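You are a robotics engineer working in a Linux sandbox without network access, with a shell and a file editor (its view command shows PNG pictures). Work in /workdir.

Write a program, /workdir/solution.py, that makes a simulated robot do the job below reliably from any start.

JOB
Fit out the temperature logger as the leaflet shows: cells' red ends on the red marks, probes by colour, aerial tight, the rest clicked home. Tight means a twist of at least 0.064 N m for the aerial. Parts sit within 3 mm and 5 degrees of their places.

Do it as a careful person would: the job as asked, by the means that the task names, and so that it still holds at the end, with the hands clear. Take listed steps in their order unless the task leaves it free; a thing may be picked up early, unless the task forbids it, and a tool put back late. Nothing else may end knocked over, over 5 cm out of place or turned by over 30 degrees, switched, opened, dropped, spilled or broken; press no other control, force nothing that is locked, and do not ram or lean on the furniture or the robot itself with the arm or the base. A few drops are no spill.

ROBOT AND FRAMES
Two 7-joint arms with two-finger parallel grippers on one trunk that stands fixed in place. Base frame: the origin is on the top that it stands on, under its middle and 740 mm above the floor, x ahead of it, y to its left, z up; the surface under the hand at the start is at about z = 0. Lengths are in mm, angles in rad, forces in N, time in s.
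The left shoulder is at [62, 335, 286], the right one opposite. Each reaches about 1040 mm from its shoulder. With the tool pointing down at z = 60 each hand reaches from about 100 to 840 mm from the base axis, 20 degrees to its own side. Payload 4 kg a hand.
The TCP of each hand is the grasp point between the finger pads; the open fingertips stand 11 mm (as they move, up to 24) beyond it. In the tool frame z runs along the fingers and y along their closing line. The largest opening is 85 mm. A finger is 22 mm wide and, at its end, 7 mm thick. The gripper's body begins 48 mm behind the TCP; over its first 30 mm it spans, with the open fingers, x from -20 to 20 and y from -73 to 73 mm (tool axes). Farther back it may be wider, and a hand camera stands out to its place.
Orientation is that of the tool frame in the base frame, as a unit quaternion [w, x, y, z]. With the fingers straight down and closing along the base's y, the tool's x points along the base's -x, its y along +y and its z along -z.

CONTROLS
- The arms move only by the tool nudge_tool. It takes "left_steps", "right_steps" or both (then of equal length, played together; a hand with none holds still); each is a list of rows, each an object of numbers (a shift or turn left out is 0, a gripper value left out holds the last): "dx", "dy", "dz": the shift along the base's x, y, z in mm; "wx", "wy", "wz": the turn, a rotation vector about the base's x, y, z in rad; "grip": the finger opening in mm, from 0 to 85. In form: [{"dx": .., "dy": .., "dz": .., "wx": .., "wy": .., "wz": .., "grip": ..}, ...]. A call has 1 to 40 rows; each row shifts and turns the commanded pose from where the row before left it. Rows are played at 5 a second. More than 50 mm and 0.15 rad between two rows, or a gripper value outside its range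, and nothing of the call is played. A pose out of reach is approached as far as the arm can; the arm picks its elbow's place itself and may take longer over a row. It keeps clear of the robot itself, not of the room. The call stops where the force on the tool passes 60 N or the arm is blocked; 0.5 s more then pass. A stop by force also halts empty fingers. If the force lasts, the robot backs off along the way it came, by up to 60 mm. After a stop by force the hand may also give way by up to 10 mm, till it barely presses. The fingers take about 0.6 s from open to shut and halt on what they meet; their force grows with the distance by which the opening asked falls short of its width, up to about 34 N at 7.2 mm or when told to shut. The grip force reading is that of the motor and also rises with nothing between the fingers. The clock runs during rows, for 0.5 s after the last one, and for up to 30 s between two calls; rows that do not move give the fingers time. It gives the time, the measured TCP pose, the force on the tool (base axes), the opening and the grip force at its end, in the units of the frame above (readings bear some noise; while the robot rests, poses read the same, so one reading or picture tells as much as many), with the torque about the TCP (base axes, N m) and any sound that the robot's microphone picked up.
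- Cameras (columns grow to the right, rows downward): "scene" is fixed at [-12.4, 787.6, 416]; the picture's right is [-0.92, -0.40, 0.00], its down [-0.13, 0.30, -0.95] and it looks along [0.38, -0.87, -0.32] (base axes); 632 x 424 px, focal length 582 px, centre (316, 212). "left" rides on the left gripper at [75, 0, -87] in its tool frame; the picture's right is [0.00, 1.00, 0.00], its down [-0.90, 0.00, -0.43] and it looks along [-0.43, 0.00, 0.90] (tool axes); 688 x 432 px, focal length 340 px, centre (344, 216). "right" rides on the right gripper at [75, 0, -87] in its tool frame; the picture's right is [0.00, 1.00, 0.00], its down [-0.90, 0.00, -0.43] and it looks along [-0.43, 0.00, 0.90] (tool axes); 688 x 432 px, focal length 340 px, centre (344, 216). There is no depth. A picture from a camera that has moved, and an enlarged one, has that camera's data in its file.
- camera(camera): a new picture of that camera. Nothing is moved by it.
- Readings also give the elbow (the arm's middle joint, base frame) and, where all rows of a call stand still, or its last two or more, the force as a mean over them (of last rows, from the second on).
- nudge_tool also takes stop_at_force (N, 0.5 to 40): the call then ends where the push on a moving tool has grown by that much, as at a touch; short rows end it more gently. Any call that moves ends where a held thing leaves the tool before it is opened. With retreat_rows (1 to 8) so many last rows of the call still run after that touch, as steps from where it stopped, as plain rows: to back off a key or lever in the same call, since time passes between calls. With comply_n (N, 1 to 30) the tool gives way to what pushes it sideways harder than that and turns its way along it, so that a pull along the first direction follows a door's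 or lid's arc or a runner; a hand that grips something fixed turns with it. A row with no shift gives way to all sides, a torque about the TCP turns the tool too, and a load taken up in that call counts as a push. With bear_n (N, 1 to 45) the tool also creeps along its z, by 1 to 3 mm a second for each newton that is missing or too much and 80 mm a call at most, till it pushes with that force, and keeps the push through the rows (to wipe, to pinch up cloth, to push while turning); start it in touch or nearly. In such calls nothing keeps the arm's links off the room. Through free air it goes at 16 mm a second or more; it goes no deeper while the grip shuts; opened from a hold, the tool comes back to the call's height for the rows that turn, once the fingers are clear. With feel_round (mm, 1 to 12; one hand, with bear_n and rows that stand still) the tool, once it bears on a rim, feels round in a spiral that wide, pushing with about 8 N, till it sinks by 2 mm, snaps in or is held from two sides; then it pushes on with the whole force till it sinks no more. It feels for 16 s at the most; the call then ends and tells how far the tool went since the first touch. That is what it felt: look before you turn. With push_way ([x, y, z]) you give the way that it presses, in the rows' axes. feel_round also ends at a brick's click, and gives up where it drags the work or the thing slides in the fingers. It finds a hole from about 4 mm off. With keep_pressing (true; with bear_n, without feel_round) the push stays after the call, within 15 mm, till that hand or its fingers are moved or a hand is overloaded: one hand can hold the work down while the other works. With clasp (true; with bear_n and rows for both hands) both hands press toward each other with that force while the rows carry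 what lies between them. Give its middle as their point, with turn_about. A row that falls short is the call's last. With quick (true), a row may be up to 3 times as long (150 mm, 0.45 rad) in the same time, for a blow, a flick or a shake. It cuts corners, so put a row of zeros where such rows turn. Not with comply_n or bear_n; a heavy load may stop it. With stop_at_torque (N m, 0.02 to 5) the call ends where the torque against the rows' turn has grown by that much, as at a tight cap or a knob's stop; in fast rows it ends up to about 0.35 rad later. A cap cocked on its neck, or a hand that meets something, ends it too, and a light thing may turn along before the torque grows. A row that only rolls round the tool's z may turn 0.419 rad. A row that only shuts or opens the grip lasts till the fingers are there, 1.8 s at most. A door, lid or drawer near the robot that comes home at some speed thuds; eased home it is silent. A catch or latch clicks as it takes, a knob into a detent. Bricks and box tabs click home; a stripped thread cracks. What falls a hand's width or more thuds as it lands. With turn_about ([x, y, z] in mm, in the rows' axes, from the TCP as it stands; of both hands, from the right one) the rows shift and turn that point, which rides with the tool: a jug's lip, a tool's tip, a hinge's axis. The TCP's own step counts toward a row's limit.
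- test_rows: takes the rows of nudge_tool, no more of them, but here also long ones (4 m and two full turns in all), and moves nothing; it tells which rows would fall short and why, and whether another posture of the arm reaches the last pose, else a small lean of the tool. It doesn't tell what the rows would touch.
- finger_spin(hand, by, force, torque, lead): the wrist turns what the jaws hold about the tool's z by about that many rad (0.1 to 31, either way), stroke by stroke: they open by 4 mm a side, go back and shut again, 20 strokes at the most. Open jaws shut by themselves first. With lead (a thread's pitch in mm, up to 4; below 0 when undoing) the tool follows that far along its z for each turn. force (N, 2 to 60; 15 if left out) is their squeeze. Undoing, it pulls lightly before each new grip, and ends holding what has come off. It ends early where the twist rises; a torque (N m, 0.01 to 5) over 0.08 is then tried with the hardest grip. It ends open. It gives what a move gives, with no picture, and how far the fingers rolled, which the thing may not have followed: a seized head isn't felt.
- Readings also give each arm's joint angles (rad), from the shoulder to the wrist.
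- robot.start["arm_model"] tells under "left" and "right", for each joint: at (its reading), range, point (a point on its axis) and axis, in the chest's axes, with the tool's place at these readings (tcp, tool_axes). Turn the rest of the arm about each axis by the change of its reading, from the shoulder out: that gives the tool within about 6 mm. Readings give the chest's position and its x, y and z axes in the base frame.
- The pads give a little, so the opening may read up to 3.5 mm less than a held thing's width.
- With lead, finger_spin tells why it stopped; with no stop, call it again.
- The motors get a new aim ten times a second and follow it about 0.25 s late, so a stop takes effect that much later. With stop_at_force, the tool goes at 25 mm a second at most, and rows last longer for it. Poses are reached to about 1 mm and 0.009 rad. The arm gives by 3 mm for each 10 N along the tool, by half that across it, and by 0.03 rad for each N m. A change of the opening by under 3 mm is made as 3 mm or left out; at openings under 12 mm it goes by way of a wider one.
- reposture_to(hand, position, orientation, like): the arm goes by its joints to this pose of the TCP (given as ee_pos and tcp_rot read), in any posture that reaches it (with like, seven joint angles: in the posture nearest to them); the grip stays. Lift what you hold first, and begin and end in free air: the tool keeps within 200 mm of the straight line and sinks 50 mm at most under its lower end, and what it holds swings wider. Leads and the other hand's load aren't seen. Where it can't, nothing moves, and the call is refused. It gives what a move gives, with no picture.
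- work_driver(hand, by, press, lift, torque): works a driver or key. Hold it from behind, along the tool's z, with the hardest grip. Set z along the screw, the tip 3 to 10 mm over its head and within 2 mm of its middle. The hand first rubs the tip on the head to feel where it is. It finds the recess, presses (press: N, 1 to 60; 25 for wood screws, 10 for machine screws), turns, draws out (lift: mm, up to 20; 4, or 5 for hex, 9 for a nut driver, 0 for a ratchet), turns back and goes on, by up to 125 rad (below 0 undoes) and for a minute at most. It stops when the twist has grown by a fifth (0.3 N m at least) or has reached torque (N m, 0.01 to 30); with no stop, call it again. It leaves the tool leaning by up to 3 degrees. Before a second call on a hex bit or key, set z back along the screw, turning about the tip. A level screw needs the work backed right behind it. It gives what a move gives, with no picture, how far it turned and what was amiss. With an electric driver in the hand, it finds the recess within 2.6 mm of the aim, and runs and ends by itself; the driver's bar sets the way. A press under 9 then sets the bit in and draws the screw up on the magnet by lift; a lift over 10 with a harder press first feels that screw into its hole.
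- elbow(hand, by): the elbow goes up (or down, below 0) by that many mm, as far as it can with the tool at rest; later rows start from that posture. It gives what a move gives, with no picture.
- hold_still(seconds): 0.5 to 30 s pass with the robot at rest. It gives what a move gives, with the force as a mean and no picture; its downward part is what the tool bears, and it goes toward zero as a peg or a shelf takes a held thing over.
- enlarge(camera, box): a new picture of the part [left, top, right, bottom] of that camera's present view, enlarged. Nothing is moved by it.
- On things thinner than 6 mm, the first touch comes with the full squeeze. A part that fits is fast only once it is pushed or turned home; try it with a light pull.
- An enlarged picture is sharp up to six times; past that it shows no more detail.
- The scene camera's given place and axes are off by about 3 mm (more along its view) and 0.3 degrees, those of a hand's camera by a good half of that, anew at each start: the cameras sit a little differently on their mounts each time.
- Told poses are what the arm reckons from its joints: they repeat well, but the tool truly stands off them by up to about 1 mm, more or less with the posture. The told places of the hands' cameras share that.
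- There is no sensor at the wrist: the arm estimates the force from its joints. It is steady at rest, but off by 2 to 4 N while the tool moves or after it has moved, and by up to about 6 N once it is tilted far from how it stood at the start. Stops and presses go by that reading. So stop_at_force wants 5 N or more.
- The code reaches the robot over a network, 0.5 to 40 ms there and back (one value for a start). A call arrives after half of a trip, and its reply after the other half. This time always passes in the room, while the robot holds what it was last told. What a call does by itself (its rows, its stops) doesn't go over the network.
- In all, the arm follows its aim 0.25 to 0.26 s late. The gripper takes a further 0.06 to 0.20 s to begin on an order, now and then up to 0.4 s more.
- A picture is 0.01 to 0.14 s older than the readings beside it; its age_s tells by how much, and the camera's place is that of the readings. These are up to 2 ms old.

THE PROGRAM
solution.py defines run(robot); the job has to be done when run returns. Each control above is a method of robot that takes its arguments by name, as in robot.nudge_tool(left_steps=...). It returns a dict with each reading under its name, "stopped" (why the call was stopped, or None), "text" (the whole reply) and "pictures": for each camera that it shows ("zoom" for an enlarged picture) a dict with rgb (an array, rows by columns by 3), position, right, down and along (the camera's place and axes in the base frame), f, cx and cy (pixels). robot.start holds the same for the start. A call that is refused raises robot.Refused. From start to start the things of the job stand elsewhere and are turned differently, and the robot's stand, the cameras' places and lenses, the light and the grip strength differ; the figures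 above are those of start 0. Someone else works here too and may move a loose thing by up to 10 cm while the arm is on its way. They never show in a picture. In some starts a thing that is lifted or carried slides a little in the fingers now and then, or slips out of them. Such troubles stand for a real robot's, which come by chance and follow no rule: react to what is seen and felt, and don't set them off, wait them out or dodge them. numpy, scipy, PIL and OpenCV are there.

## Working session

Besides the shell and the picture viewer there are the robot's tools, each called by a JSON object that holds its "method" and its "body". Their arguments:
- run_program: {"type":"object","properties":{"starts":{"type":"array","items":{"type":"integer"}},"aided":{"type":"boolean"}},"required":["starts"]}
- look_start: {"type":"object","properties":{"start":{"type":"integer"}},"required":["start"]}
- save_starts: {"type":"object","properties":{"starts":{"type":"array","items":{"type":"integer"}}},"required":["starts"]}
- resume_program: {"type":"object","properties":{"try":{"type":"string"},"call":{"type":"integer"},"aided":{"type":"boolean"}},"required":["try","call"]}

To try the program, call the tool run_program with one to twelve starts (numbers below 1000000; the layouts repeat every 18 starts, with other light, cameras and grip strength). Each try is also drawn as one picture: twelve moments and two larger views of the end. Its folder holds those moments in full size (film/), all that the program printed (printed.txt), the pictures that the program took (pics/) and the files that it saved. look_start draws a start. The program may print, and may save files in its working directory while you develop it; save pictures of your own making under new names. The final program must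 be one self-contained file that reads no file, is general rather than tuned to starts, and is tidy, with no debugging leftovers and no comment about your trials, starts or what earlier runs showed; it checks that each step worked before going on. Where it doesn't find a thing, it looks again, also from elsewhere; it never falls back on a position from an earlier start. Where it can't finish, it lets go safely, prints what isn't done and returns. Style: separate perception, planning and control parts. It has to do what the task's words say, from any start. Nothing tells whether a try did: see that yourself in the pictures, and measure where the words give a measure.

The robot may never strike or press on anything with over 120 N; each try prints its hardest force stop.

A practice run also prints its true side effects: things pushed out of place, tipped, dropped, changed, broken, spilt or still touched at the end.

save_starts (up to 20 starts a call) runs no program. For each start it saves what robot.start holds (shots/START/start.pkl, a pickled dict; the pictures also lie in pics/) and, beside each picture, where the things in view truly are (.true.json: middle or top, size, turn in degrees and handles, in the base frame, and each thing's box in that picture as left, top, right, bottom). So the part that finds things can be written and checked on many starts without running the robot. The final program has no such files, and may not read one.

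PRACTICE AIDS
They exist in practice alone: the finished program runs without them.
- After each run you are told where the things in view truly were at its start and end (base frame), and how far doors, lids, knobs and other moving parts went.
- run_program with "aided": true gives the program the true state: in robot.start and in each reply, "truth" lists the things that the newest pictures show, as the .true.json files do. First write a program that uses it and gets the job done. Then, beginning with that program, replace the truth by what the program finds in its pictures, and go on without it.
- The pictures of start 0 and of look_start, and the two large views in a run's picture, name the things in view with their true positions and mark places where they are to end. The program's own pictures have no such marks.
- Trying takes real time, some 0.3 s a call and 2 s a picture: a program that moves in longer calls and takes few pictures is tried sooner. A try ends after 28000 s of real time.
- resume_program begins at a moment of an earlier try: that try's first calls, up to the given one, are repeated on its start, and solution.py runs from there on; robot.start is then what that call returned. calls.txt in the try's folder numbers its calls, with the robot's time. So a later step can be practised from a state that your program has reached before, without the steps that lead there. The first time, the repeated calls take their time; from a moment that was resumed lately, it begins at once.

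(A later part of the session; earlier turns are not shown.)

```bash
cd /workdir/runs/021_start87 && python3 -c "
import cv2,numpy as np
a=[cv2.imread(f) for f in ('o078_hand_aerial.jpg','o080_hand_aerial.jpg')]
cv2.imwrite('/tmp/v.png',np.vstack(a))"; cd /workdir; grep -h -B0 -A0 "touch" /dev/null; for d in runs/0{16,19,21}_start*; do awk '/move aerial/{f=1} /move .*probe/{f=0} f && /gripped|touch|felt|spin |in hand/' $d/log.txt | grep -v reply | cut -c1-150 | sed "s|^|$(basename $d) |"; done
```

```text
016_start54 [357 493s] gripped 14.40 17 
016_start54 [363 499s] in hand aerial firm [ 0.1 -0.1  0.1] ry-0.0 0.57 ERR[-0.1 -0.1  2.9] slid [ 0.9 -0.1 -0.1] ry-1.1 0.57 ERR[-0.4  0.7  3.1]  #63
016_start54 [371 508s] touch [-0.   0.3  4.4] [0.1, -1.6, 1.8] 
016_start54 [372 572s] spin None 17.63 82.10 [0.1, -0.24, -0.21] 
016_start54 [373 594s] spin the twist at the wrist rose to the torque asked for 0.73 81.90 [0.17, 0.09, -0.22] 
016_start55 [436 628s] gripped 17.60 17 
016_start55 [460 663s] gripped 14.80 17 
016_start55 [467 673s] in hand aerial firm [ 0.1 -0.6  0.1] ry-0.0 0.71 ERR[0.3 0.2 2.2] slid [ 0.8 -0.6 -1.1] ry-0.1 0.66 ERR[ 1.  -0.1  3.4]  #83
016_start55 [479 687s] touch [0.2 0.2 4.2] [1.6, 0.7, 0.3] 
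016_start55 [480 759s] spin None 17.10 82.30 [-0.06, 0.11, 0.01] 
016_start55 [481 781s] spin the twist at the wrist rose to the torque asked for 1.26 81.30 [-0.01, 0.02, 0.08] 
016_start59 [440 662s] gripped 14.50 17 
016_start59 [447 676s] in hand aerial firm [0.2 0.1 0.2] ry-0.0 0.64 ERR[ 0.5 -0.   3.3] slid [ 0.9  0.1 -0.1] ry-0.7 0.58 ERR[0.1 0.5 3.6]  #81
016_start59 [455 686s] touch [-0.5 -0.2  7.6] [3.5, -0.1, -0.5] 
016_start59 [456 749s] spin None 17.98 85.40 [0.15, 0.15, 0.12] 
016_start59 [457 787s] spin the twist at the wrist rose to the torque asked for 6.02 84.50 [-0.05, 0.28, 0.12] 
016_start70 [351 491s] gripped 15.50 17 
016_start70 [357 496s] in hand aerial firm [ 0.4 -0.1  0.4] ry0.0 0.68 ERR[0.1 0.4 1.3] slid [ 2.3 -0.1  1.4] ry-3.4 0.66 ERR[-1.8  0.4  0.2]  #67
016_start70 [366 507s] touch [-0.3 -0.   4.3] [-1.0, -0.1, 0.0] 
016_start70 [367 570s] spin None 17.98 79.90 [0.1, 0.01, -0.05] 
016_start70 [368 591s] spin the twist at the wrist rose to the torque asked for 0.38 80.10 [-0.04, -0.2, 0.01] 
019_start73 [448 707s] gripped 18.00 17 
019_start73 [479 766s] gripped 15.60 17 
019_start73 [487 781s] in hand aerial firm [-0.2 -0.8 -0.2] ry-0.0 0.71 ERR[ 0.6 -0.3  1.4] slid [ 1.4 -0.8 -0.4] ry-2.4 0.72 ERR[-0.9 -0.9  1.5]  #73
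019_start73 [495 791s] touch [-0.6 -0.3  4.8] [-0.4, -1.0, 1.4] 
019_start73 [496 855s] spin None 17.98 3.65 24.40 
019_start73 [498 878s] spin the twist at the wrist rose to the torque asked for 0.72 3.65 24.00 
019_start74 [411 666s] gripped 15.20 17 
019_start74 [417 672s] in hand aerial firm [-0.1  0.6 -0.1] ry-0.0 0.50 ERR[ 1.1 -0.1  2.2] slid [-0.1  0.7 -1.1] ry0.7 0.50 ERR[ 1.1 -0.1  3.2]  #68
019_start74 [426 682s] touch [ 0.5 -0.1  5.2] [-1.9, -2.4, 2.9] 
019_start74 [427 746s] spin None 17.98 6.09 22.40 
019_start74 [429 791s] spin the twist at the wrist rose to the torque asked for 3.56 6.59 24.00 
019_start75 [408 639s] gripped 15.50 17 
019_start75 [416 655s] in hand aerial firm [ 0.4 -0.7  0.4] ry0.0 0.74 ERR[-1.4  0.2  1.4] slid [ 2.1 -0.7  0.4] ry-2.8 0.79 ERR[-3.1 -0.1  1.4]  #80
019_start75 [424 665s] touch [-0.5  0.1  9.1] [0.5, 1.1, 1.6] 
019_start75 [425 728s] spin None 17.98 7.80 23.20 
019_start75 [427 769s] spin the twist at the wrist rose to the torque asked for 6.16 7.10 23.70 
019_start76 [396 631s] gripped 15.60 17 
019_start76 [402 637s] in hand aerial firm [ 0.1 -0.7  0.1] ry-0.0 0.74 ERR[ 0.1 -0.7  1.1] slid [ 2.  -0.7  2.2] ry-4.3 0.71 ERR[-1.5  0.3 -1. ]  #68
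019_start76 [410 647s] touch [-0.2 -0.3  4.4] [-0.8, -0.4, 0.8] 
019_start76 [411 710s] spin None 17.98 1.73 23.70 
019_start76 [413 734s] spin the twist at the wrist rose to the torque asked for 0.54 1.33 24.10 
019_start78 [358 578s] gripped 17.30 17 
019_start78 [365 585s] in hand aerial firm [ 0.2 -0.3  0.2] ry-0.0 0.83 ERR[0.8 0.6 0.1] slid [ 1.7 -0.3  3.5] ry-4.6 0.85 ERR[ 1.6 -0.7 -3.1]  #62
019_start78 [373 595s] touch [ 0.9 -0.   8.9] [-0.6, -2.2, 1.0] 
019_start78 [374 654s] spin None 14.31 7.02 25.30 
019_start78 [376 703s] spin the twist at the wrist rose to the torque asked for 6.72 8.82 24.00 
019_start79 [369 627s] gripped 15.70 17 
019_start79 [376 635s] in hand aerial firm [ 0.  -0.7  0.1] ry-0.0 0.72 ERR[-1.   0.1  0.7] slid [ 1.4 -0.7 -0.3] ry-1.8 0.73 ERR[-2.1  0.8  1.1]  #66
019_start79 [384 646s] touch [-0.8  0.7  5. ] [0.3, -0.3, 0.7] 
019_start79 [385 709s] spin None 17.80 4.03 23.50 
019_start79 [387 735s] spin the twist at the wrist rose to the torque asked for 0.73 3.13 25.10 
019_start80 [364 558s] gripped 14.50 17 
019_start80 [370 564s] in hand aerial firm [ 0.1 -0.8  0. ] ry0.0 0.66 ERR[-0.5 -0.4  3. ] slid [ 0.4 -0.8  1.9] ry-1.8 0.66 ERR[-0.8 -0.2  1.2]  #65
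019_start80 [378 574s] touch [-0.2 -0.3  4.9] [1.2, -1.5, 0.2] 
019_start80 [379 638s] spin None 17.80 4.26 21.60 
019_start80 [381 688s] spin the twist at the wrist rose to the torque asked for 3.77 4.66 24.40 
019_start81 [405 689s] gripped 15.60 17 
019_start81 [411 695s] in hand aerial firm [ 0.2 -0.   0.2] ry-0.0 0.90 ERR[1.3 1.  1.1] slid [ 1.4 -0.  -0. ] ry-1.5 0.87 ERR[2.3 1.6 1.3]  #69
019_start81 [419 705s] touch [-0.  -0.4  4.4] [0.1, -0.2, 0.0] 
019_start81 [420 765s] spin None 15.53 3.47 23.10 
019_start81 [422 801s] spin the twist at the wrist rose to the torque asked for 3.37 2.47 24.40 
019_start85 [387 657s] gripped 14.70 17 
019_start85 [394 665s] in hand aerial firm [ 0.1 -0.5  0.1] ry-0.0 0.66 ERR[ 0.4 -0.5  0.7] slid [ 1.8 -0.5 -0.9] ry-1.8 0.66 ERR[-1.3 -0.6  1.8]  #73
019_start85 [401 674s] touch [-0.1 -0.2  3.8] [-1.3, -2.4, -0.2] 
019_start85 [402 734s] spin None 12.91 1.94 22.50 
019_start85 [404 810s] spin the twist at the wrist rose to the torque asked for 7.70 5.64 24.80 
021_start82 [384 617s] gripped 14.40 17 
021_start82 [390 622s] in hand aerial firm [ 0.4 -0.9  0.4] ry0.0 0.73 ERR[-0.8 -1.   2. ] slid [-0.5 -0.8  2.5] ry-0.0 0.72 ERR[ 0.  -1.5 -0.1]  #66
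021_start82 [398 633s] touch [-0.2 -0.   4.5] [1.1, -0.4, 1.8] 
021_start82 [401 698s] spin None 17.98 1.80 22.80 
021_start82 [403 722s] spin the twist at the wrist rose to the torque asked for 0.73 0.10 24.00 
021_start83 [372 587s] gripped 15.70 17 
021_start83 [378 593s] in hand aerial firm [ 0.  -0.3  0. ] ry-0.0 0.62 ERR[-0.2  0.   1.8] slid [-0.9 -0.3  2.2] ry-0.0 0.60 ERR[ 0.7  0.1 -0.4]  #65
021_start83 [381 598s] touch [1.  0.2 9.5] [0.2, -1.0, 2.6] 
021_start83 [383 605s] felt [ 2.2 -0.1  5.7] [-0.5, -1.2, 1.8] 0 
021_start83 [386 672s] spin None 17.98 5.62 24.00 
021_start83 [388 697s] spin the twist at the wrist rose to the torque asked for 1.20 5.92 24.30 
021_start84 [446 727s] gripped 15.20 17 
021_start84 [453 734s] in hand aerial firm [ 0.4 -0.6  0.3] ry-0.0 0.72 ERR[-0.1 -0.9  0.8] slid [-0.6 -0.6  2.5] ry-0.0 0.71 ERR[ 0.7 -1.3 -1.3]  #80
021_start84 [461 744s] touch [-0.9  0.3  5. ] [-0.1, 0.0, 2.6] 
021_start84 [464 810s] spin None 17.98 1.30 25.20 
021_start84 [466 834s] spin the twist at the wrist rose to the torque asked for 0.72 2.30 23.60 
021_start86 [416 660s] gripped 15.10 17 
021_start86 [422 666s] in hand aerial firm [-0.2 -0.1 -0.2] ry-0.0 0.88 ERR[-0.3  0.5  2.4] slid [-1.2 -0.1  2. ] ry-0.0 0.89 ERR[-1.3  0.3  0.2]  #71
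021_start86 [431 677s] touch [ 0.2 -0.2  4.3] [0.6, -0.3, 2.8] 
021_start86 [434 742s] spin None 16.06 4.22 24.50 
021_start86 [436 770s] spin the twist at the wrist rose to the torque asked for 2.62 3.62 23.50 
021_start87 [426 717s] gripped 15.20 17 
021_start87 [432 724s] in hand aerial firm [-1.1  1.  -1. ] ry-0.0 0.24 ERR[ 3.4 -2.4 21.8] slid [-1.2  1.3  1.9] ry-0.0 0.27 ERR[ 3.7 -2.2 18.8]  #78
021_start87 [442 736s] touch [-0.2 -3.   6.9] [-1.2, 0.8, -0.5] 
021_start87 [444 754s] felt [ 0.8 -3.  -2.7] [-4.7, -0.8, 5.9] 0 
021_start87 [450 758s] in hand aerial firm [-0.1  0.  -0.1] ry-0.0 0.08 ERR[ 8.3 -7.9 22.7] slid [0.1 1.8 6.1] ry0.0 0.15 ERR[ 9.4 -6.5 16.4] SLID #80
021_start87 [457 768s] touch [ 0.  -0.4 -0.6] [-1.4, 0.0, 0.4] 
021_start87 [460 772s] spin the jaws are shut, and hold nothing 0.00 -0.55 0.00 
021_start89 [367 578s] gripped 16.10 17 
021_start89 [374 587s] in hand aerial firm [0.3 0.2 0.2] ry0.0 0.86 ERR[ 0.6 -0.5  0.8] slid [-0.7  0.2  2.3] ry-0.0 0.85 ERR[-0.4 -0.6 -1.3]  #63
021_start89 [382 597s] touch [0.6 0.6 4.1] [1.9, 0.0, 0.1] 
021_start89 [385 659s] spin None 14.84 1.80 24.40 
021_start89 [387 706s] spin the twist at the wrist rose to the torque asked for 3.82 6.90 23.70 
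```

View /tmp/v.png

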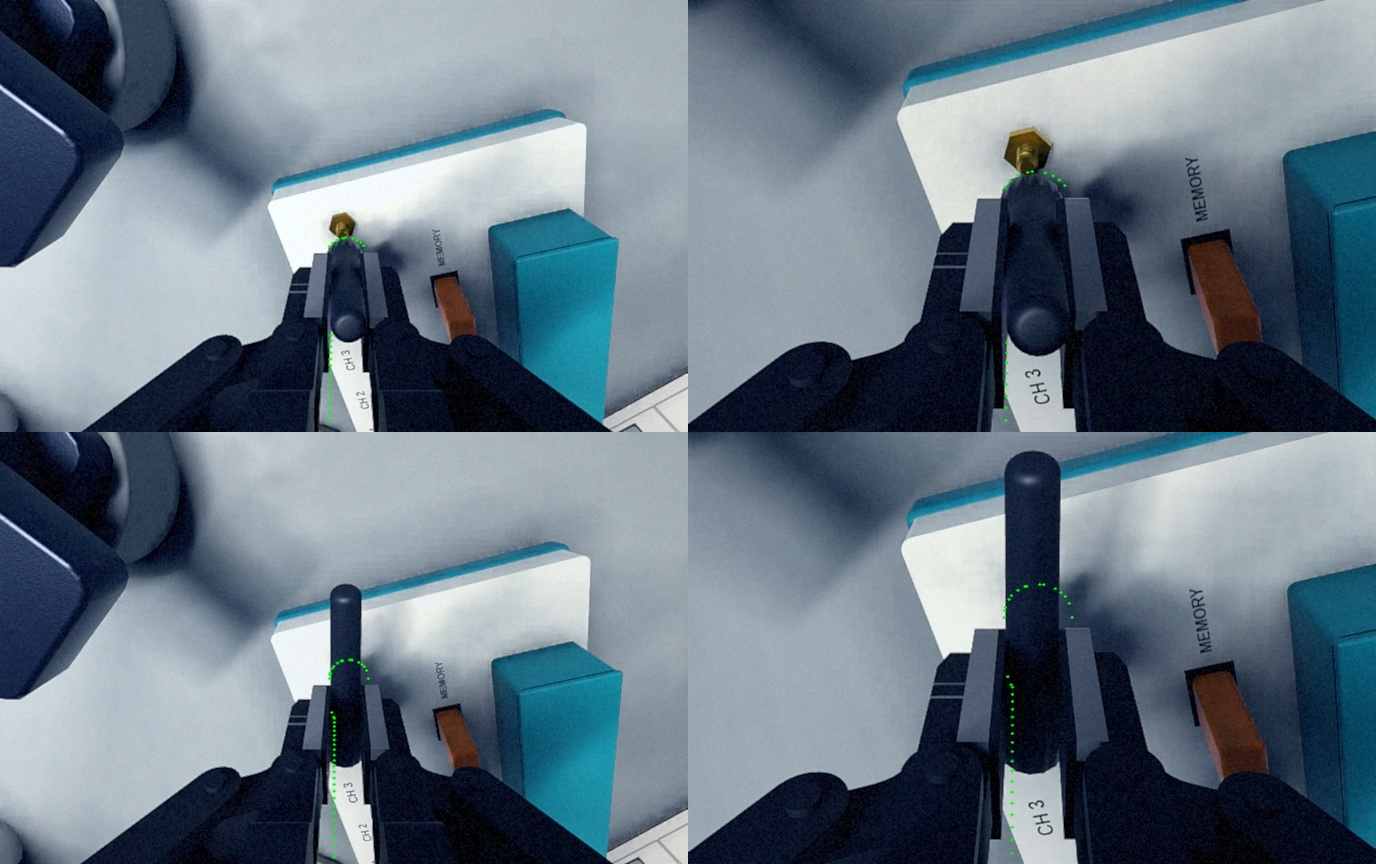

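```bash
cd /workdir && cat src/c_perception.py
```

```text
# =====================================================================================
# Perception
# =====================================================================================

HUES = {RED: (357, 9, 14), ORANGE: (19, 8, 13), YELLOW: (42, 10, 15), GREEN: (138, 22, 32),
        TEAL: (189, 12, 20), PURPLE: (276, 22, 34)}


def likeness(pixels):
    """How well pixels fit each colour, from 0 to 1. The fourth channel is the light round about."""
    red, green, blue, around = np.moveaxis(pixels, -1, 0)
    hue, saturation, value = cv2.split(cv2.cvtColor(pixels[..., :3].copy(), cv2.COLOR_RGB2HSV))
    vivid = ramp(saturation * value / (value + 15), 0.33, 0.52)
    warmth = (red - blue) / (red + blue + 20) - 0.125 * np.log((value + 1) / 130)
    greenness = (green - 0.7 * red - 0.3 * blue) / (value + 20)
    relative = (value + 10) / (around + 10)
    like = np.empty((12, *value.shape), np.float32)
    for colour, (middle, inner, outer) in HUES.items():
        like[colour] = vivid * ramp(np.abs((hue - middle + 180) % 360 - 180), outer, inner)
    dark = np.maximum(ramp(value, 45, 25), ramp(relative, 0.75, 0.5) * ramp(value, 115, 75))
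    like[DARK] = dark * (1 - like[RED:].max(0))
    like[WHITE] = like[PRINT] = ramp(relative, 0.85, 1.15) * (1 - vivid)
    like[SCREEN] = ramp(greenness, 0.02, 0.06) * (1 - vivid) * (1 - dark)
    like[BEIGE] = ramp(warmth, 0.03, 0.09) * (1 - vivid) * (1 - like[SCREEN]) * (1 - dark)
    like[PLAIN] = 0.7 - 0.4 * vivid
    return like


class Camera:
    """What has been learnt about one hand's camera: its colour cast and its error of mounting."""

    def __init__(self):
        self.cast = np.ones(3, np.float32)
        self.error = np.eye(4)

    def balance(self, views):
        """Takes the middle colour of the table top for grey."""
        pixels = np.concatenate([view.rgb[:270:4, 120:560:4].reshape(-1, 3) for view in views])
        pixels = pixels[(pixels.mean(1) > 60) & (pixels.max(1) < 235)].astype(np.float32)
        if len(pixels):
            self.cast = np.median(pixels / pixels.mean(1, keepdims=True), axis=0)


class View:
    """One picture of a hand's camera, with the place of the camera, the fingers and their load."""

    def __init__(self, picture, camera, tool, gap, held=None):
        self.rgb, self.camera, self.focal = picture["rgb"], camera, picture["f"]
        self.centre = np.array([picture["cx"], picture["cy"]]) - 0.5
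        self.told = frame(np.transpose([picture[k] for k in ("right", "down", "along")]),
                          picture["position"])
        self.tool = tool
        self.hand = [Thing("fingers", fingers(round(gap)), tool)] + ([held] if held else [])

    @property
    def pose(self):
        return self.told @ self.camera.error

    def project(self, points):
        pose = self.pose
        local = (points - pose[:3, 3]) @ pose[:3, :3]
        return self.centre + self.focal * local[..., :2] / np.maximum(local[..., 2:], 1)

    def contains(self, places, margin=0):
        return np.all((places > margin) & (places < np.array(self.rgb.shape[1::-1]) - 1 - margin), -1)

    def scale(self, points):
        """Pixels to the millimetre at the points."""
        return self.focal / np.maximum((points - self.pose[:3, 3]) @ self.pose[:3, 2], 1)

    def pixels(self):
        colours = cv2.GaussianBlur(self.rgb / self.camera.cast, (0, 0), 0.6)
        small = cv2.resize(colours.max(2), None, fx=1 / 8, fy=1 / 8, interpolation=cv2.INTER_AREA)
        around = cv2.GaussianBlur(small, (0, 0), 25 * self.focal / max(self.told[2, 3], 150) / 8)
        return np.dstack([colours, cv2.resize(around, self.rgb.shape[1::-1])])

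    def colours(self):
        half = cv2.resize(self.pixels, None, fx=0.5, fy=0.5, interpolation=cv2.INTER_AREA)
        like, grey = likeness(half), half[..., :3].mean(2)
        lines = ramp(cv2.morphologyEx(grey, cv2.MORPH_BLACKHAT, disc(2)) / (grey + 30), 0.06, 0.15)
        like[PRINT] = ramp(cv2.GaussianBlur(lines, (0, 0), 6), 0.01, 0.07)
        glare = ramp(half[..., :3].min(2), 190, 230)
        return np.maximum(2 * like - 1, 0.8 * glare - 1).astype(np.float16)

    def shadow(self, solids, pose):
        """The part of the half-size picture that the solids cover."""
        mask = np.zeros(self.colours.shape[1:], np.uint8)
        for solid in solids:
            points = carry(pose, solid.corners if solid.radius < 100 else solid.wires(40))
            points = points[self.scale(points) < self.focal / 15]
            if len(points) > 2:
                corners = (self.project(points) / 2).round().astype(np.int32)
                cv2.fillConvexPoly(mask, cv2.convexHull(corners), 1)
        return cv2.dilate(mask, disc(2)) > 0

    def evidence(self, palette, others):
        """For each colour, a half-size map from -1 to 1 that leaves out what others account for."""
        screens = self.hand + [thing for thing in others if thing.kind in (LEAFLET, STAND)]
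        unseen = np.any([self.shadow(thing.kind.solids, thing.pose) for thing in screens], axis=0)
        maps = np.where(unseen, 0, self.colours[palette]).astype(np.float32)
        for colour, shown in zip(palette, maps):
            for thing in others:
                alike = [solid for solid in thing.kind.solids if colour in (solid.colour, PRINT)]
                taken = self.shadow(alike, thing.pose)
                if colour == DARK and thing.kind in SHADES:
                    taken |= self.shadow(SHADES[thing.kind], thing.pose)
                shown[taken] = np.minimum(shown[taken], -0.2)
            if colour == DARK:
                np.minimum(shown, 0.5, out=shown)
        maps[:, [0, -1]] = maps[:, :, [0, -1]] = 0
        return maps


class Search:
    """A rough search for one kind of thing, by where its colours show in several views."""

    def __init__(self, kind, views, others):
        self.kind, self.views = kind, views
        self.palette, self.codes = np.unique(kind.flecks[3], return_inverse=True)
        self.maps = [view.evidence(self.palette, others) for view in views]
        self.random = np.random.default_rng(0)

    @staticmethod
    def _cells(view, maps, points):
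        places = (view.project(points) / 2 + 0.25).astype(np.int32)
        return np.clip(places[..., 1], 0, maps.shape[1] - 1), np.clip(places[..., 0], 0, maps.shape[2] - 1)

    def score(self, poses):
        """The area over which each pose agrees with the pictures, less that where it doesn't."""
        if len(poses) > 300:
            return np.concatenate([self.score(poses[i:i + 300]) for i in range(0, len(poses), 300)])
        points, normals, areas, _ = self.kind.flecks
        turned_back = poses[:, :3, :3].transpose(0, 2, 1)
        places = points @ turned_back + poses[:, None, :3, 3]
        total = np.zeros(len(poses))
        for view, maps in zip(self.views, self.maps):
            eyes = (turned_back @ (view.pose[:3, 3] - poses[:, :3, 3])[..., None])[..., 0]
            facing = np.maximum(unit(eyes - self.kind.centre) @ normals.T, 0)
            total += (facing * maps[(self.codes, *self._cells(view, maps, places))]) @ areas
        return total - np.abs(total) * ramp(self._lowest(poses), -3, -15)

    def _lowest(self, poses):
        return (poses[:, 2, :3] @ self.kind.corners.T).min(1) + poses[:, 2, 3]

    def peaks(self, key, low, high):
        """The places between two corners where the key colours stand out in most views."""
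        grain = max(np.median(np.ptp(solid.corners, axis=0)) / 3
                    for solid in self.kind.solids if solid.colour in key)
        step = max(grain / 2, (high - low)[:2].max() / 250)
        grid = np.stack(np.meshgrid(*(np.arange(a, b, d) for a, b, d in zip(
            low, high, (step, step, 9))), indexing="ij"), -1)
        shown = np.array([maps[np.isin(self.palette, key)].max(0)[self._cells(view, maps, grid)]
                          for view, maps in zip(self.views, self.maps)])
        votes = np.maximum(shown, 0).sum(0) ** 2 / (1 + np.abs(shown).sum(0))
        near, far = (gaussian_filter(votes, (size / step, size / step, 0.7), mode="nearest")
                     for size in (grain, 3 * grain))
        votes = near - 0.8 * far
        best = votes.max(2)
        rows, columns = np.nonzero((best >= cv2.dilate(best, disc(3))) & (best > 0.02 * best.max()))
        order = np.argsort(-best[rows, columns])[:8 if DARK in key else 4]
        return [grid[i, j, votes[i, j].argmax()] for i, j in zip(rows[order], columns[order])]

    def guesses(self, key, place):
        """Every way of lying that puts the key colours on the place."""
        points, normals, areas, colours = self.kind.flecks
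        poses = []
        for rest in self.kind.rests:
            weights = areas * np.isin(colours, key) * np.maximum(normals @ rest[2] + 0.5, 1e-6)
            anchor = weights @ points / weights.sum()
            spun = self.kind.is_round and abs(rest[2, 2]) > 0.9
            count = 1 if spun else 24 if self.kind.level is None else 72
            for yaw in np.arange(count) * math.tau / count:
                rotation = rot(Z * yaw) @ rest
                poses.append(frame(rotation, place - rotation @ anchor))
        return poses

    def climb(self, poses, widths, tries):
        """Improves poses by trying small random changes of them."""
        freedom = np.array([1, 1, 1, 1, 1, 1] if self.kind.level is None else [1, 1, 0, 0, 0, 1])
        sizes = freedom * np.repeat([1, 1 / self.kind.radius], 3) * max(1, self.kind.radius / 60)
        for width in widths:
            changes = self.random.normal(size=(len(poses), tries, 6)) * sizes * width
            changes[:, 0] = 0
            trials = changed(np.repeat(poses, tries, 0), changes.reshape(-1, 6), self.kind.centre)
            order = np.argsort(-self.score(trials).reshape(-1, tries))[:, :tries // 8, None]
            poses = changed(poses, np.take_along_axis(changes, order, 1).mean(1), self.kind.centre)
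        return poses

    def distinct(self, poses, count):
        """The best of the poses, no two of them alike."""
        poses, chosen = poses[np.argsort(-self.score(poses))], []
        while len(poses) and len(chosen) < count:
            chosen.append(poses[0])
            poses = poses[mismatch(self.kind, poses[0], poses) > 0.35 * self.kind.radius]
        return np.array(chosen)

    def best(self, guesses, count):
        poses = np.array(guesses)
        if self.kind.level is None:
            poses[:, 2, 3] -= np.minimum(self._lowest(poses), 0)
        else:
            poses[:, 2, 3] = self.kind.level
        for share, widths, tries in ((8, (6, 4), 24), (2, (4, 3, 2, 1.5, 1), 40)):
            poses = self.climb(self.distinct(poses, share * count), widths, tries)
        return self.distinct(poses, count)


def changed(poses, changes, pivot):
    """Each pose after its change: a shift, and a turn about a point of its own frame."""
    after = poses.copy()
    after[:, :3, :3] = Rotation.from_rotvec(changes[:, 3:]).as_matrix() @ poses[:, :3, :3]
    after[:, :3, 3] += changes[:, :3] + (poses - after)[:, :3, :3] @ pivot
    return after


def mismatch(kind, pose, others):
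    """About how far the points of a thing lie apart in two poses, its symmetry allowed for."""
    relative = inverse(pose) @ others
    cosine = relative[..., 2, 2] if kind.is_round else np.max(
        [np.trace(relative @ twin, axis1=-2, axis2=-1) / 2 - 1 for twin in kind.twins], axis=0)
    apart = relative[..., :3, :] @ np.append(kind.centre, 1) - kind.centre
    return np.linalg.norm(apart, axis=-1) + 0.7 * kind.radius * np.arccos(np.clip(cosine, -1, 1))


def first_met(things, eye, points):
    """The distance and colour of what lies first on the lines from the eye through the points."""
    directions = unit(points - eye)
    reach, colour = np.full(len(points), np.inf), np.full(len(points), NOTHING)
    for thing in things:
        hit, met = thing.kind.cast(carry(inverse(thing.pose), eye), directions @ thing.pose[:3, :3])
        colour = np.where(hit < reach, met, colour)
        reach = np.minimum(hit, reach)
    return reach, colour


class Outline:
    """The edges that a thing in a given pose should show in a view."""

    def __init__(self, kind, pose, view, others):
        eye = view.pose[:3, 3]
        spacing = max(min(kind.radius / 22, 3), 2 / view.scale(carry(pose, kind.centre)))
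        pieces = []
        for solid in kind.solids:
            points, edges = solid.outline(carry(inverse(pose), eye), spacing)
            points, centre = carry(pose, points), carry(pose, solid.centre)
            outward = unit(np.cross(edges @ pose[:3, :3].T, points - eye))
            outward *= np.sign(np.einsum("ij,ij->i", outward, points - centre))[:, None]
            pieces.append((points, outward, np.full(len(points), solid.colour)))
        points, outward, inside = (np.concatenate(column) for column in zip(*pieces))
        framed = view.contains(view.project(points), 4)
        points, outward, inside = points[framed], outward[framed], inside[framed]
        probes = np.concatenate([points - 0.3 * outward, points + 0.6 * outward])
        own, own_colour = (v.reshape(2, -1) for v in first_met([Thing("", kind, pose)], eye, probes))
        others = [thing for thing in view.hand if thing.kind is not kind] + others
        met, colour = (v.reshape(2, -1) for v in first_met(others, eye, probes))
        reach = np.linalg.norm(points - eye, axis=1)
        outside = np.where(own[1] < met[1] + 2, own_colour[1],
                           np.where(colour[1] == inside, inside, NOTHING))
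        keep = ((own_colour[0] == inside) & (own[0] > reach - 5) & (met.min(0) > reach - 4)
                & (outside != inside))
        self.view, self.spacing = view, spacing
        self.points, self.outward = points[keep], outward[keep]
        self.inside, self.outside = inside[keep], outside[keep]

    def match(self, reach):
        """For each point the three best edges within the reach: how far outward, and how good."""
        if not len(self.points):
            return np.zeros((0, 3)), np.zeros((0, 3))
        view, index = self.view, np.arange(len(self.points))
        places = view.project(self.points)
        along = unit(view.project(self.points + np.cross(
            self.outward, unit(self.points - view.pose[:3, 3]))) - places)
        across = along[:, ::-1] * (1, -1)
        scale = np.einsum("ij,ij->i", view.project(self.points + self.outward) - places, across)
        across, scale = across * np.sign(scale)[:, None], np.maximum(np.abs(scale), 1e-3)
        half = math.ceil(reach * np.median(scale)) + 1
        steps = np.arange(-half - 3, half + 4)
        lines = (places[:, None] + steps[:, None] * across[:, None]).astype(np.float32)
        profile = sum(cv2.remap(view.pixels, lines + (side * along[:, None]).astype(np.float32), None,
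                                cv2.INTER_LINEAR, borderMode=cv2.BORDER_REPLICATE)
< truncated lines 285-295 >
...) & (slope > padded[:, 2:])
        best, index = np.argsort(-quality, axis=1)[:, :3], index[:, None]
        before, at, after = (padded[index, best + k] for k in range(3))
        fine = np.clip((after - before) / np.maximum(4 * at - 2 * before - 2 * after, 1e-6), -0.5, 0.5)
        return (steps[3:-3][best] + fine) / scale[:, None], quality[index, best]


@dataclass
class Sighting:
    """A pose with its support: how well the edges in sight bear it out, and how long they are."""
    pose: np.ndarray
    support: float
    length: float

    @property
    def merit(self):
        return (self.support - 0.2) * self.length


def judge(kind, pose, views, others):
    total = length = 0.0
    for view in views:
        outline = Outline(kind, pose, view, others)
        tolerance = 0.5 + 1 / view.scale(carry(pose, kind.centre))
        offsets, quality = outline.match(1.5 * tolerance)
        total += outline.spacing * (quality / (1 + (offsets / tolerance) ** 4)).max(1).sum()
        length += outline.spacing * len(offsets)
    return Sighting(pose, total / max(length, 2 * kind.radius), length)


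def leeway(shifts, turns, axes=None):
    """The stiffness with which a fit is held to its first guess, from how far off that may be."""
    axes = np.kron(np.eye(2), np.eye(3) if axes is None else axes[:3, :3])
    return axes @ np.diag(np.concatenate([shifts, turns]) ** -2.0) @ axes.T


LOOSE = leeway((10, 10, 10), (0.3, 0.3, 0.3))
LEVEL = leeway((10, 10, 0.3), (0.001, 0.001, 0.1))
UPRIGHT = leeway((10, 10, 10), (0.001, 0.001, 0.1))
MOUNTING = leeway((1.5, 1.5, 2), (0.003, 0.003, 0.003))


def consensus(rows, offsets, quality, stiffness, reach):
    """The change of pose that brings most outline points onto edges, by a random search."""
    random, step = np.random.default_rng(0), np.zeros(6)
    spread = np.linalg.inv(stiffness)
    every = np.s_[::1 + len(rows) // 250]
    for width in np.geomspace(reach / 4, reach / 10, 5):
        steps = random.multivariate_normal(step, spread, 200)
        misses = (steps @ rows[every].T)[..., None] - offsets[every]
        best = steps[np.argsort(-(quality[every] / (1 + (misses / width) ** 2)).max(2).sum(1))[:12]]
        step, spread = best.mean(0), 0.8 * np.cov(best.T) + 0.2 * spread
    return step


def refine(kind, guess, views, others, stiffness, reaches=(4, 2, 1), camera=None):
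    """Fits a pose to the edges in the views. With a camera, its error of mounting is fitted too.

    Each view may also shift a little, since the arm knows its own place only so well.
    """
    pose, size = guess, 12 + 3 * len(views)
    for reach in reaches:
        pivot = carry(pose, kind.centre)
        columns = []
        for number, view in enumerate(views):
            outline = Outline(kind, pose, view, others)
            points, outward, axes = outline.points, outline.outward, view.pose[:3, :3]
            rows = np.zeros((len(points), size))
            rows[:, :3], rows[:, 3:6] = outward, np.cross(points - pivot, outward)
            if view.camera is camera:
                rows[:, 6:9], rows[:, 9:12] = -outward @ axes, np.cross(outward, points - view.pose[:3, 3]) @ axes
            rows[:, 12 + 3 * number:15 + 3 * number] = outward
            columns.append((rows, *outline.match(reach), 0.2 + 0.4 / view.scale(points)[:, None]))
        rows, offsets, quality, noises = map(np.concatenate, zip(*columns))
        prior, drift, step = np.eye(size) / 0.3 ** 2, np.zeros(size), np.zeros(size)
        prior[:6, :6], prior[6:12, 6:12] = stiffness, MOUNTING
        drift[:6] = *(pivot - carry(guess, kind.centre)), *rotvec(pose @ inverse(guess))
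        if camera:
            drift[6:12] = *camera.error[:3, 3], *rotvec(camera.error)
        elif reach > 2.5:
            near = leeway([reach / 2] * 3, [0.7 * reach / kind.radius] * 3)
            step[:6] = consensus(rows[:, :6], offsets, quality, stiffness + near, reach)
        for width in np.geomspace(reach if camera else min(reach, 1.2), reach / 8, 5):
            misses = ((rows @ step)[:, None] - offsets) / np.maximum(width, noises)
            trust = (quality / noises / (1 + misses ** 2)) ** 2
            step = np.linalg.solve(rows.T * trust.sum(1) @ rows + prior,
                                   rows.T @ (trust * offsets).sum(1) - prior @ drift)
        pose = changed(pose[None], step[None, :6], kind.centre)[0]
        if camera:
            camera.error = camera.error @ frame(rot(step[9:12]), step[6:9])
    return pose


def fit(kind, guess, views, others, stiffness, reaches=(4, 2, 1)):
    return judge(kind, refine(kind, guess, views, others, stiffness, reaches), views, others)


def at_rest(kind, sighting, views, others):
    """The sighting of a part that lies level, if that fits the views about as well."""
    slant = kind.slant(sighting.pose)
    if kind.level is not None or slant > 0.25:
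        return sighting
    rival = fit(kind, kind.levelled(sighting.pose), views, others, UPRIGHT, (2, 1))
    return rival if slant < 0.03 or rival.support > 0.93 * sighting.support else sighting


def lookalikes(kind, pose):
    """Poses that are easily taken for this one: turned about the main body, or shifted."""
    changes = [(0, 0, 0, *pose[:3, axis] * k * math.pi / 2)
               for axis in ((0, 1, 2) if kind.level is None else (2,)) for k in (1, 2, 3)]
    if kind is LEAFLET:
        changes = [(*pose[:3, 0] * slide, 0, 0, 0) for slide in (-140, -70, 70, 140)]
    elif kind.level is None:
        changes += [(0, 0, dz, 0, 0, 0) for dz in (-4, 4, 8)]
        changes.append((0, 0, 0, *rotvec(rot_between(pose[:3, :3] @ kind.underside(pose), -Z))))
    return changed(np.array([pose] * len(changes)), np.array(changes), kind.solids[0].centre)


def plausibility(kind, pose, others):
    """One for a thing at rest, less for one that leans, and zero for one inside another of its kind."""
    core = carry(pose, kind.centre + 0.7 * (kind.cloud - kind.centre))
    overlap = sum(kind.holds(carry(inverse(other.pose), core)).mean() for other in others if other.kind is kind)
    return ramp(overlap, 0.3, 0.05) * (1 - 0.15 * ramp(kind.slant(pose), 0.1, 0.25))


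def locate(kind, views, others, low, high, hints=()):
    """The sighting of a kind of thing that the views bear out best, or None."""
    def fitted(pose):
        return fit(kind, pose, views, others, LOOSE if kind.level is None else LEVEL, reaches)

    def worth(sighting):
        colour_score = max(search.score(sighting.pose[None])[0], 0)
        return max(sighting.merit, 0) * colour_score ** 0.25 * plausibility(kind, sighting.pose, others)

    search = Search(kind, views, others)
    reaches = (50, 15, 3, 1) if kind is LEAFLET else (max(7, kind.radius / 7), 3, 1)
    groups = [search.guesses(key, place) for key in kind.keys for place in search.peaks(key, low, high)]
    if not groups and not len(hints):
        return None
    poses = [*search.best(sum(groups, list(hints)), 4), *(search.best(group, 1)[0] for group in groups)]
    poses = [*search.distinct(np.array(poses), 10), *(hints if len(hints) == 1 else ())]
    best = max(map(fitted, poses), key=worth)
    for _ in range(3):
        poses = lookalikes(kind, best.pose)
        scores = search.score(poses) / max(search.score(best.pose[None])[0], 1)
        rivals = [poses[i] for i in np.argsort(-scores)[:13 if kind.level is None else 3] if scores[i] > 0.5]
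        rival = max(map(fitted, rivals), key=worth, default=best)
        if worth(rival) < 1.01 * worth(best) + 1e-9:
            break
        best = rival
    return at_rest(kind, best, views, others)


@functools.cache
def assembly(parts):
    """The case with some parts in their seats, as one kind of thing."""
    added = [Solid(solid.colour, carry(part.seat, solid.corners)) for part in parts for solid in part.kind.solids]
    return Kind(CASE.solids + added, CASE.keys, CASE.proof, level=CASE.level)


class Scene:
    """What is known about the things on the table."""

    LOW, HIGH = np.array([40.0, -620, 5]), np.array([660.0, 680, 85])

    def __init__(self):
        self.stand = Thing("stand", STAND, np.eye(4))
        self.case, self.leaflet = Thing("case", CASE), Thing("leaflet", LEAFLET)
        self.boards = [Thing("probe board", PROBE_BOARD), Thing("battery board", BATTERY_BOARD)]
        self.parts = job_parts()
        self.phantoms = []

    def known(self, *without):
        things = [self.stand, self.case, self.leaflet, *self.boards, *self.parts]
        return [thing for thing in things if thing.pose is not None and thing not in without]

    def obstacles(self, *without):
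        """The things that are known, and the wall, which stands a little way behind the leaflet."""
        return self.known(*without) + [Thing("wall", WALL, flat(self.leaflet.pose[0, 3] + 115, 0, 0))]

    def loose(self):
        """The parts that are not yet in the case, and the boards; the easiest to see come first."""
        things = [part for part in self.parts if not part.fast] + self.boards
        return sorted(things, key=lambda thing: DARK in thing.kind.keys[0])

    def seat(self, part):
        return self.case.pose @ part.seat

    def misfit(self, part):
        """How far a part is from its seat: sideways, upward, and turned."""
        seat = part.kind.nearest_twin(self.seat(part), part.pose)
        offset = part.middle - carry(seat, part.kind.centre)
        return math.hypot(*offset[:2]), offset[2], turn_between(seat, part.pose)

    def place(self, thing, pose):
        """Notes a thing's pose; what is fast in the case goes with the case."""
        thing.pose = thing.kind.unrolled(pose)
        for part in self.parts if thing is self.case else ():
            if part.fast:
                part.pose = self.seat(part)

    def lose(self, thing):
        """Forgets a thing's pose, and keeps where it was."""
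        if thing.pose is not None:
            thing.last_place, thing.pose = thing.middle, None
        thing.doubtful, thing.fast, thing.fitted = True, False, False

    def accept(self, thing, sighting, proof):
        found = sighting is not None and sighting.support > proof * thing.kind.proof
        if found:
            self.place(thing, sighting.pose)
            thing.doubtful &= sighting.support < 1.2 * thing.kind.proof
        return found

    def find(self, thing, views, centre=None, spread=None, proof=1.0):
        """Searches the views for a thing, everywhere or round a place, and tells whether it is there."""
        low, high = self.LOW, self.HIGH
        if centre is not None:
            low, high = np.append(centre[:2] - spread, low[2]), np.append(centre[:2] + spread, high[2])
        kind, riders, hints = thing.kind, (), [] if thing.pose is None else [thing.pose]
        if thing is self.case:
            riders = tuple(part for part in self.parts if part.fast)
            kind = assembly(riders)
        elif thing is self.leaflet:
            hints = [flat(x, y, 0, math.radians(yaw)) for x in range(400, 760, 25)
                     for y in range(-400, 401, 50) for yaw in range(-130, -49, 8)]
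        phantoms = [phantom for phantom in self.phantoms if phantom.kind is kind]
        sighting = locate(kind, views, self.known(thing, *riders) + phantoms, low, high, hints)
        note("find", thing, sighting and sighting.pose, sighting and sighting.support, bool(sighting and sighting.support > proof * kind.proof), views)  # DEV
        return self.accept(thing, sighting, proof)

    def track(self, thing, views, stiffness=None, proof=1.0):
        """Follows a thing that has moved a few millimetres at the most, and tells whether it is there."""
        kind, others = thing.kind, self.known(thing)
        if stiffness is None:
            sighting = fit(kind, thing.pose, views, others, LOOSE if kind.level is None else LEVEL)
            sighting = at_rest(kind, sighting, views, others)
        else:
            sighting = fit(kind, thing.pose, views, others, stiffness)
        note("track", thing, sighting.pose, sighting.support, sighting.support > proof * kind.proof, views)  # DEV
        return self.accept(thing, sighting, proof)

    def regauge(self, held, views):
        """Measures a part in the fingers, and tells whether it is to be seen there.

        One camera can hardly tell its distance or its turn about the pads, so these are taken to
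        be as they were, unless the picture is much better explained by a slip.
        """
        kind, tool, others = held.kind, views[0].tool, self.known()
        sight = unit(held.middle - views[0].pose[:3, 3])
        axes = np.transpose([np.cross(tool[:3, 1], sight), tool[:3, 1], sight])
        firm, *sunk = (fit(kind, shifted(held.pose, -Z * drop), views, others,
                           leeway((1, 1, 0.05), (0.002,) * 3, axes), (2.5, 1)) for drop in (0, 3, 6, 9, 12))
        slid = max(sunk, key=lambda sighting: sighting.support)
        best = slid if slid.support > 1.15 * firm.support + 0.03 else firm
        swung = fit(kind, best.pose, views, others, leeway((6, 1, 3), (0.002, 0.1, 0.002), axes), (8, 3, 1))
        best = swung if swung.support > 1.35 * best.support + 0.04 else best
        note("in hand", held, tool, firm, slid if best is firm else best, best is not firm, views)  # DEV
        if best.support > 0.6 * kind.proof:
            held.pose = best.pose
        return best.support > 0.6 * kind.proof

    def showing(self, thing, views):
        """The views that show most of a thing, if it is where it is thought to be."""
        points = carry(thing.pose, thing.kind.cloud[::1 + len(thing.kind.cloud) // 60])
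        shown = []
        for view in views:
            eye = view.pose[:3, 3]
            free = first_met(view.hand + self.known(thing), eye, points)[0] > np.linalg.norm(points - eye, axis=1) - 3
            if (free & view.contains(view.project(points), 3)).mean() > 0.7:
                shown.append(view)
        return shown

    def review(self, views, *without):
        """Checks the loose things that the views show, and forgets those that are no longer there."""
        for thing in self.loose():
            if thing.pose is not None and thing not in without:
                shown = self.showing(thing, views)
                if len(shown) > 1 and not (self.track(thing, shown) or self.find(thing, shown, thing.middle, 60)):
                    self.lose(thing)

    def calibrate(self, camera, views):
        """Learns a camera's error of mounting from views of the case, and tells whether that worked."""
        others = self.known(self.case)
        pose = refine(CASE, self.case.pose, views, others, LEVEL, (5, 3, 2, 1, 1), camera)
        support = judge(CASE, pose, views, others).support
        note("calibrate", self.case, pose, support, camera.error[:3, 3], views)  # DEV
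        if support > CASE.proof:
            self.place(self.case, pose)
        else:
            camera.error = np.eye(4)
        return support > CASE.proof
```

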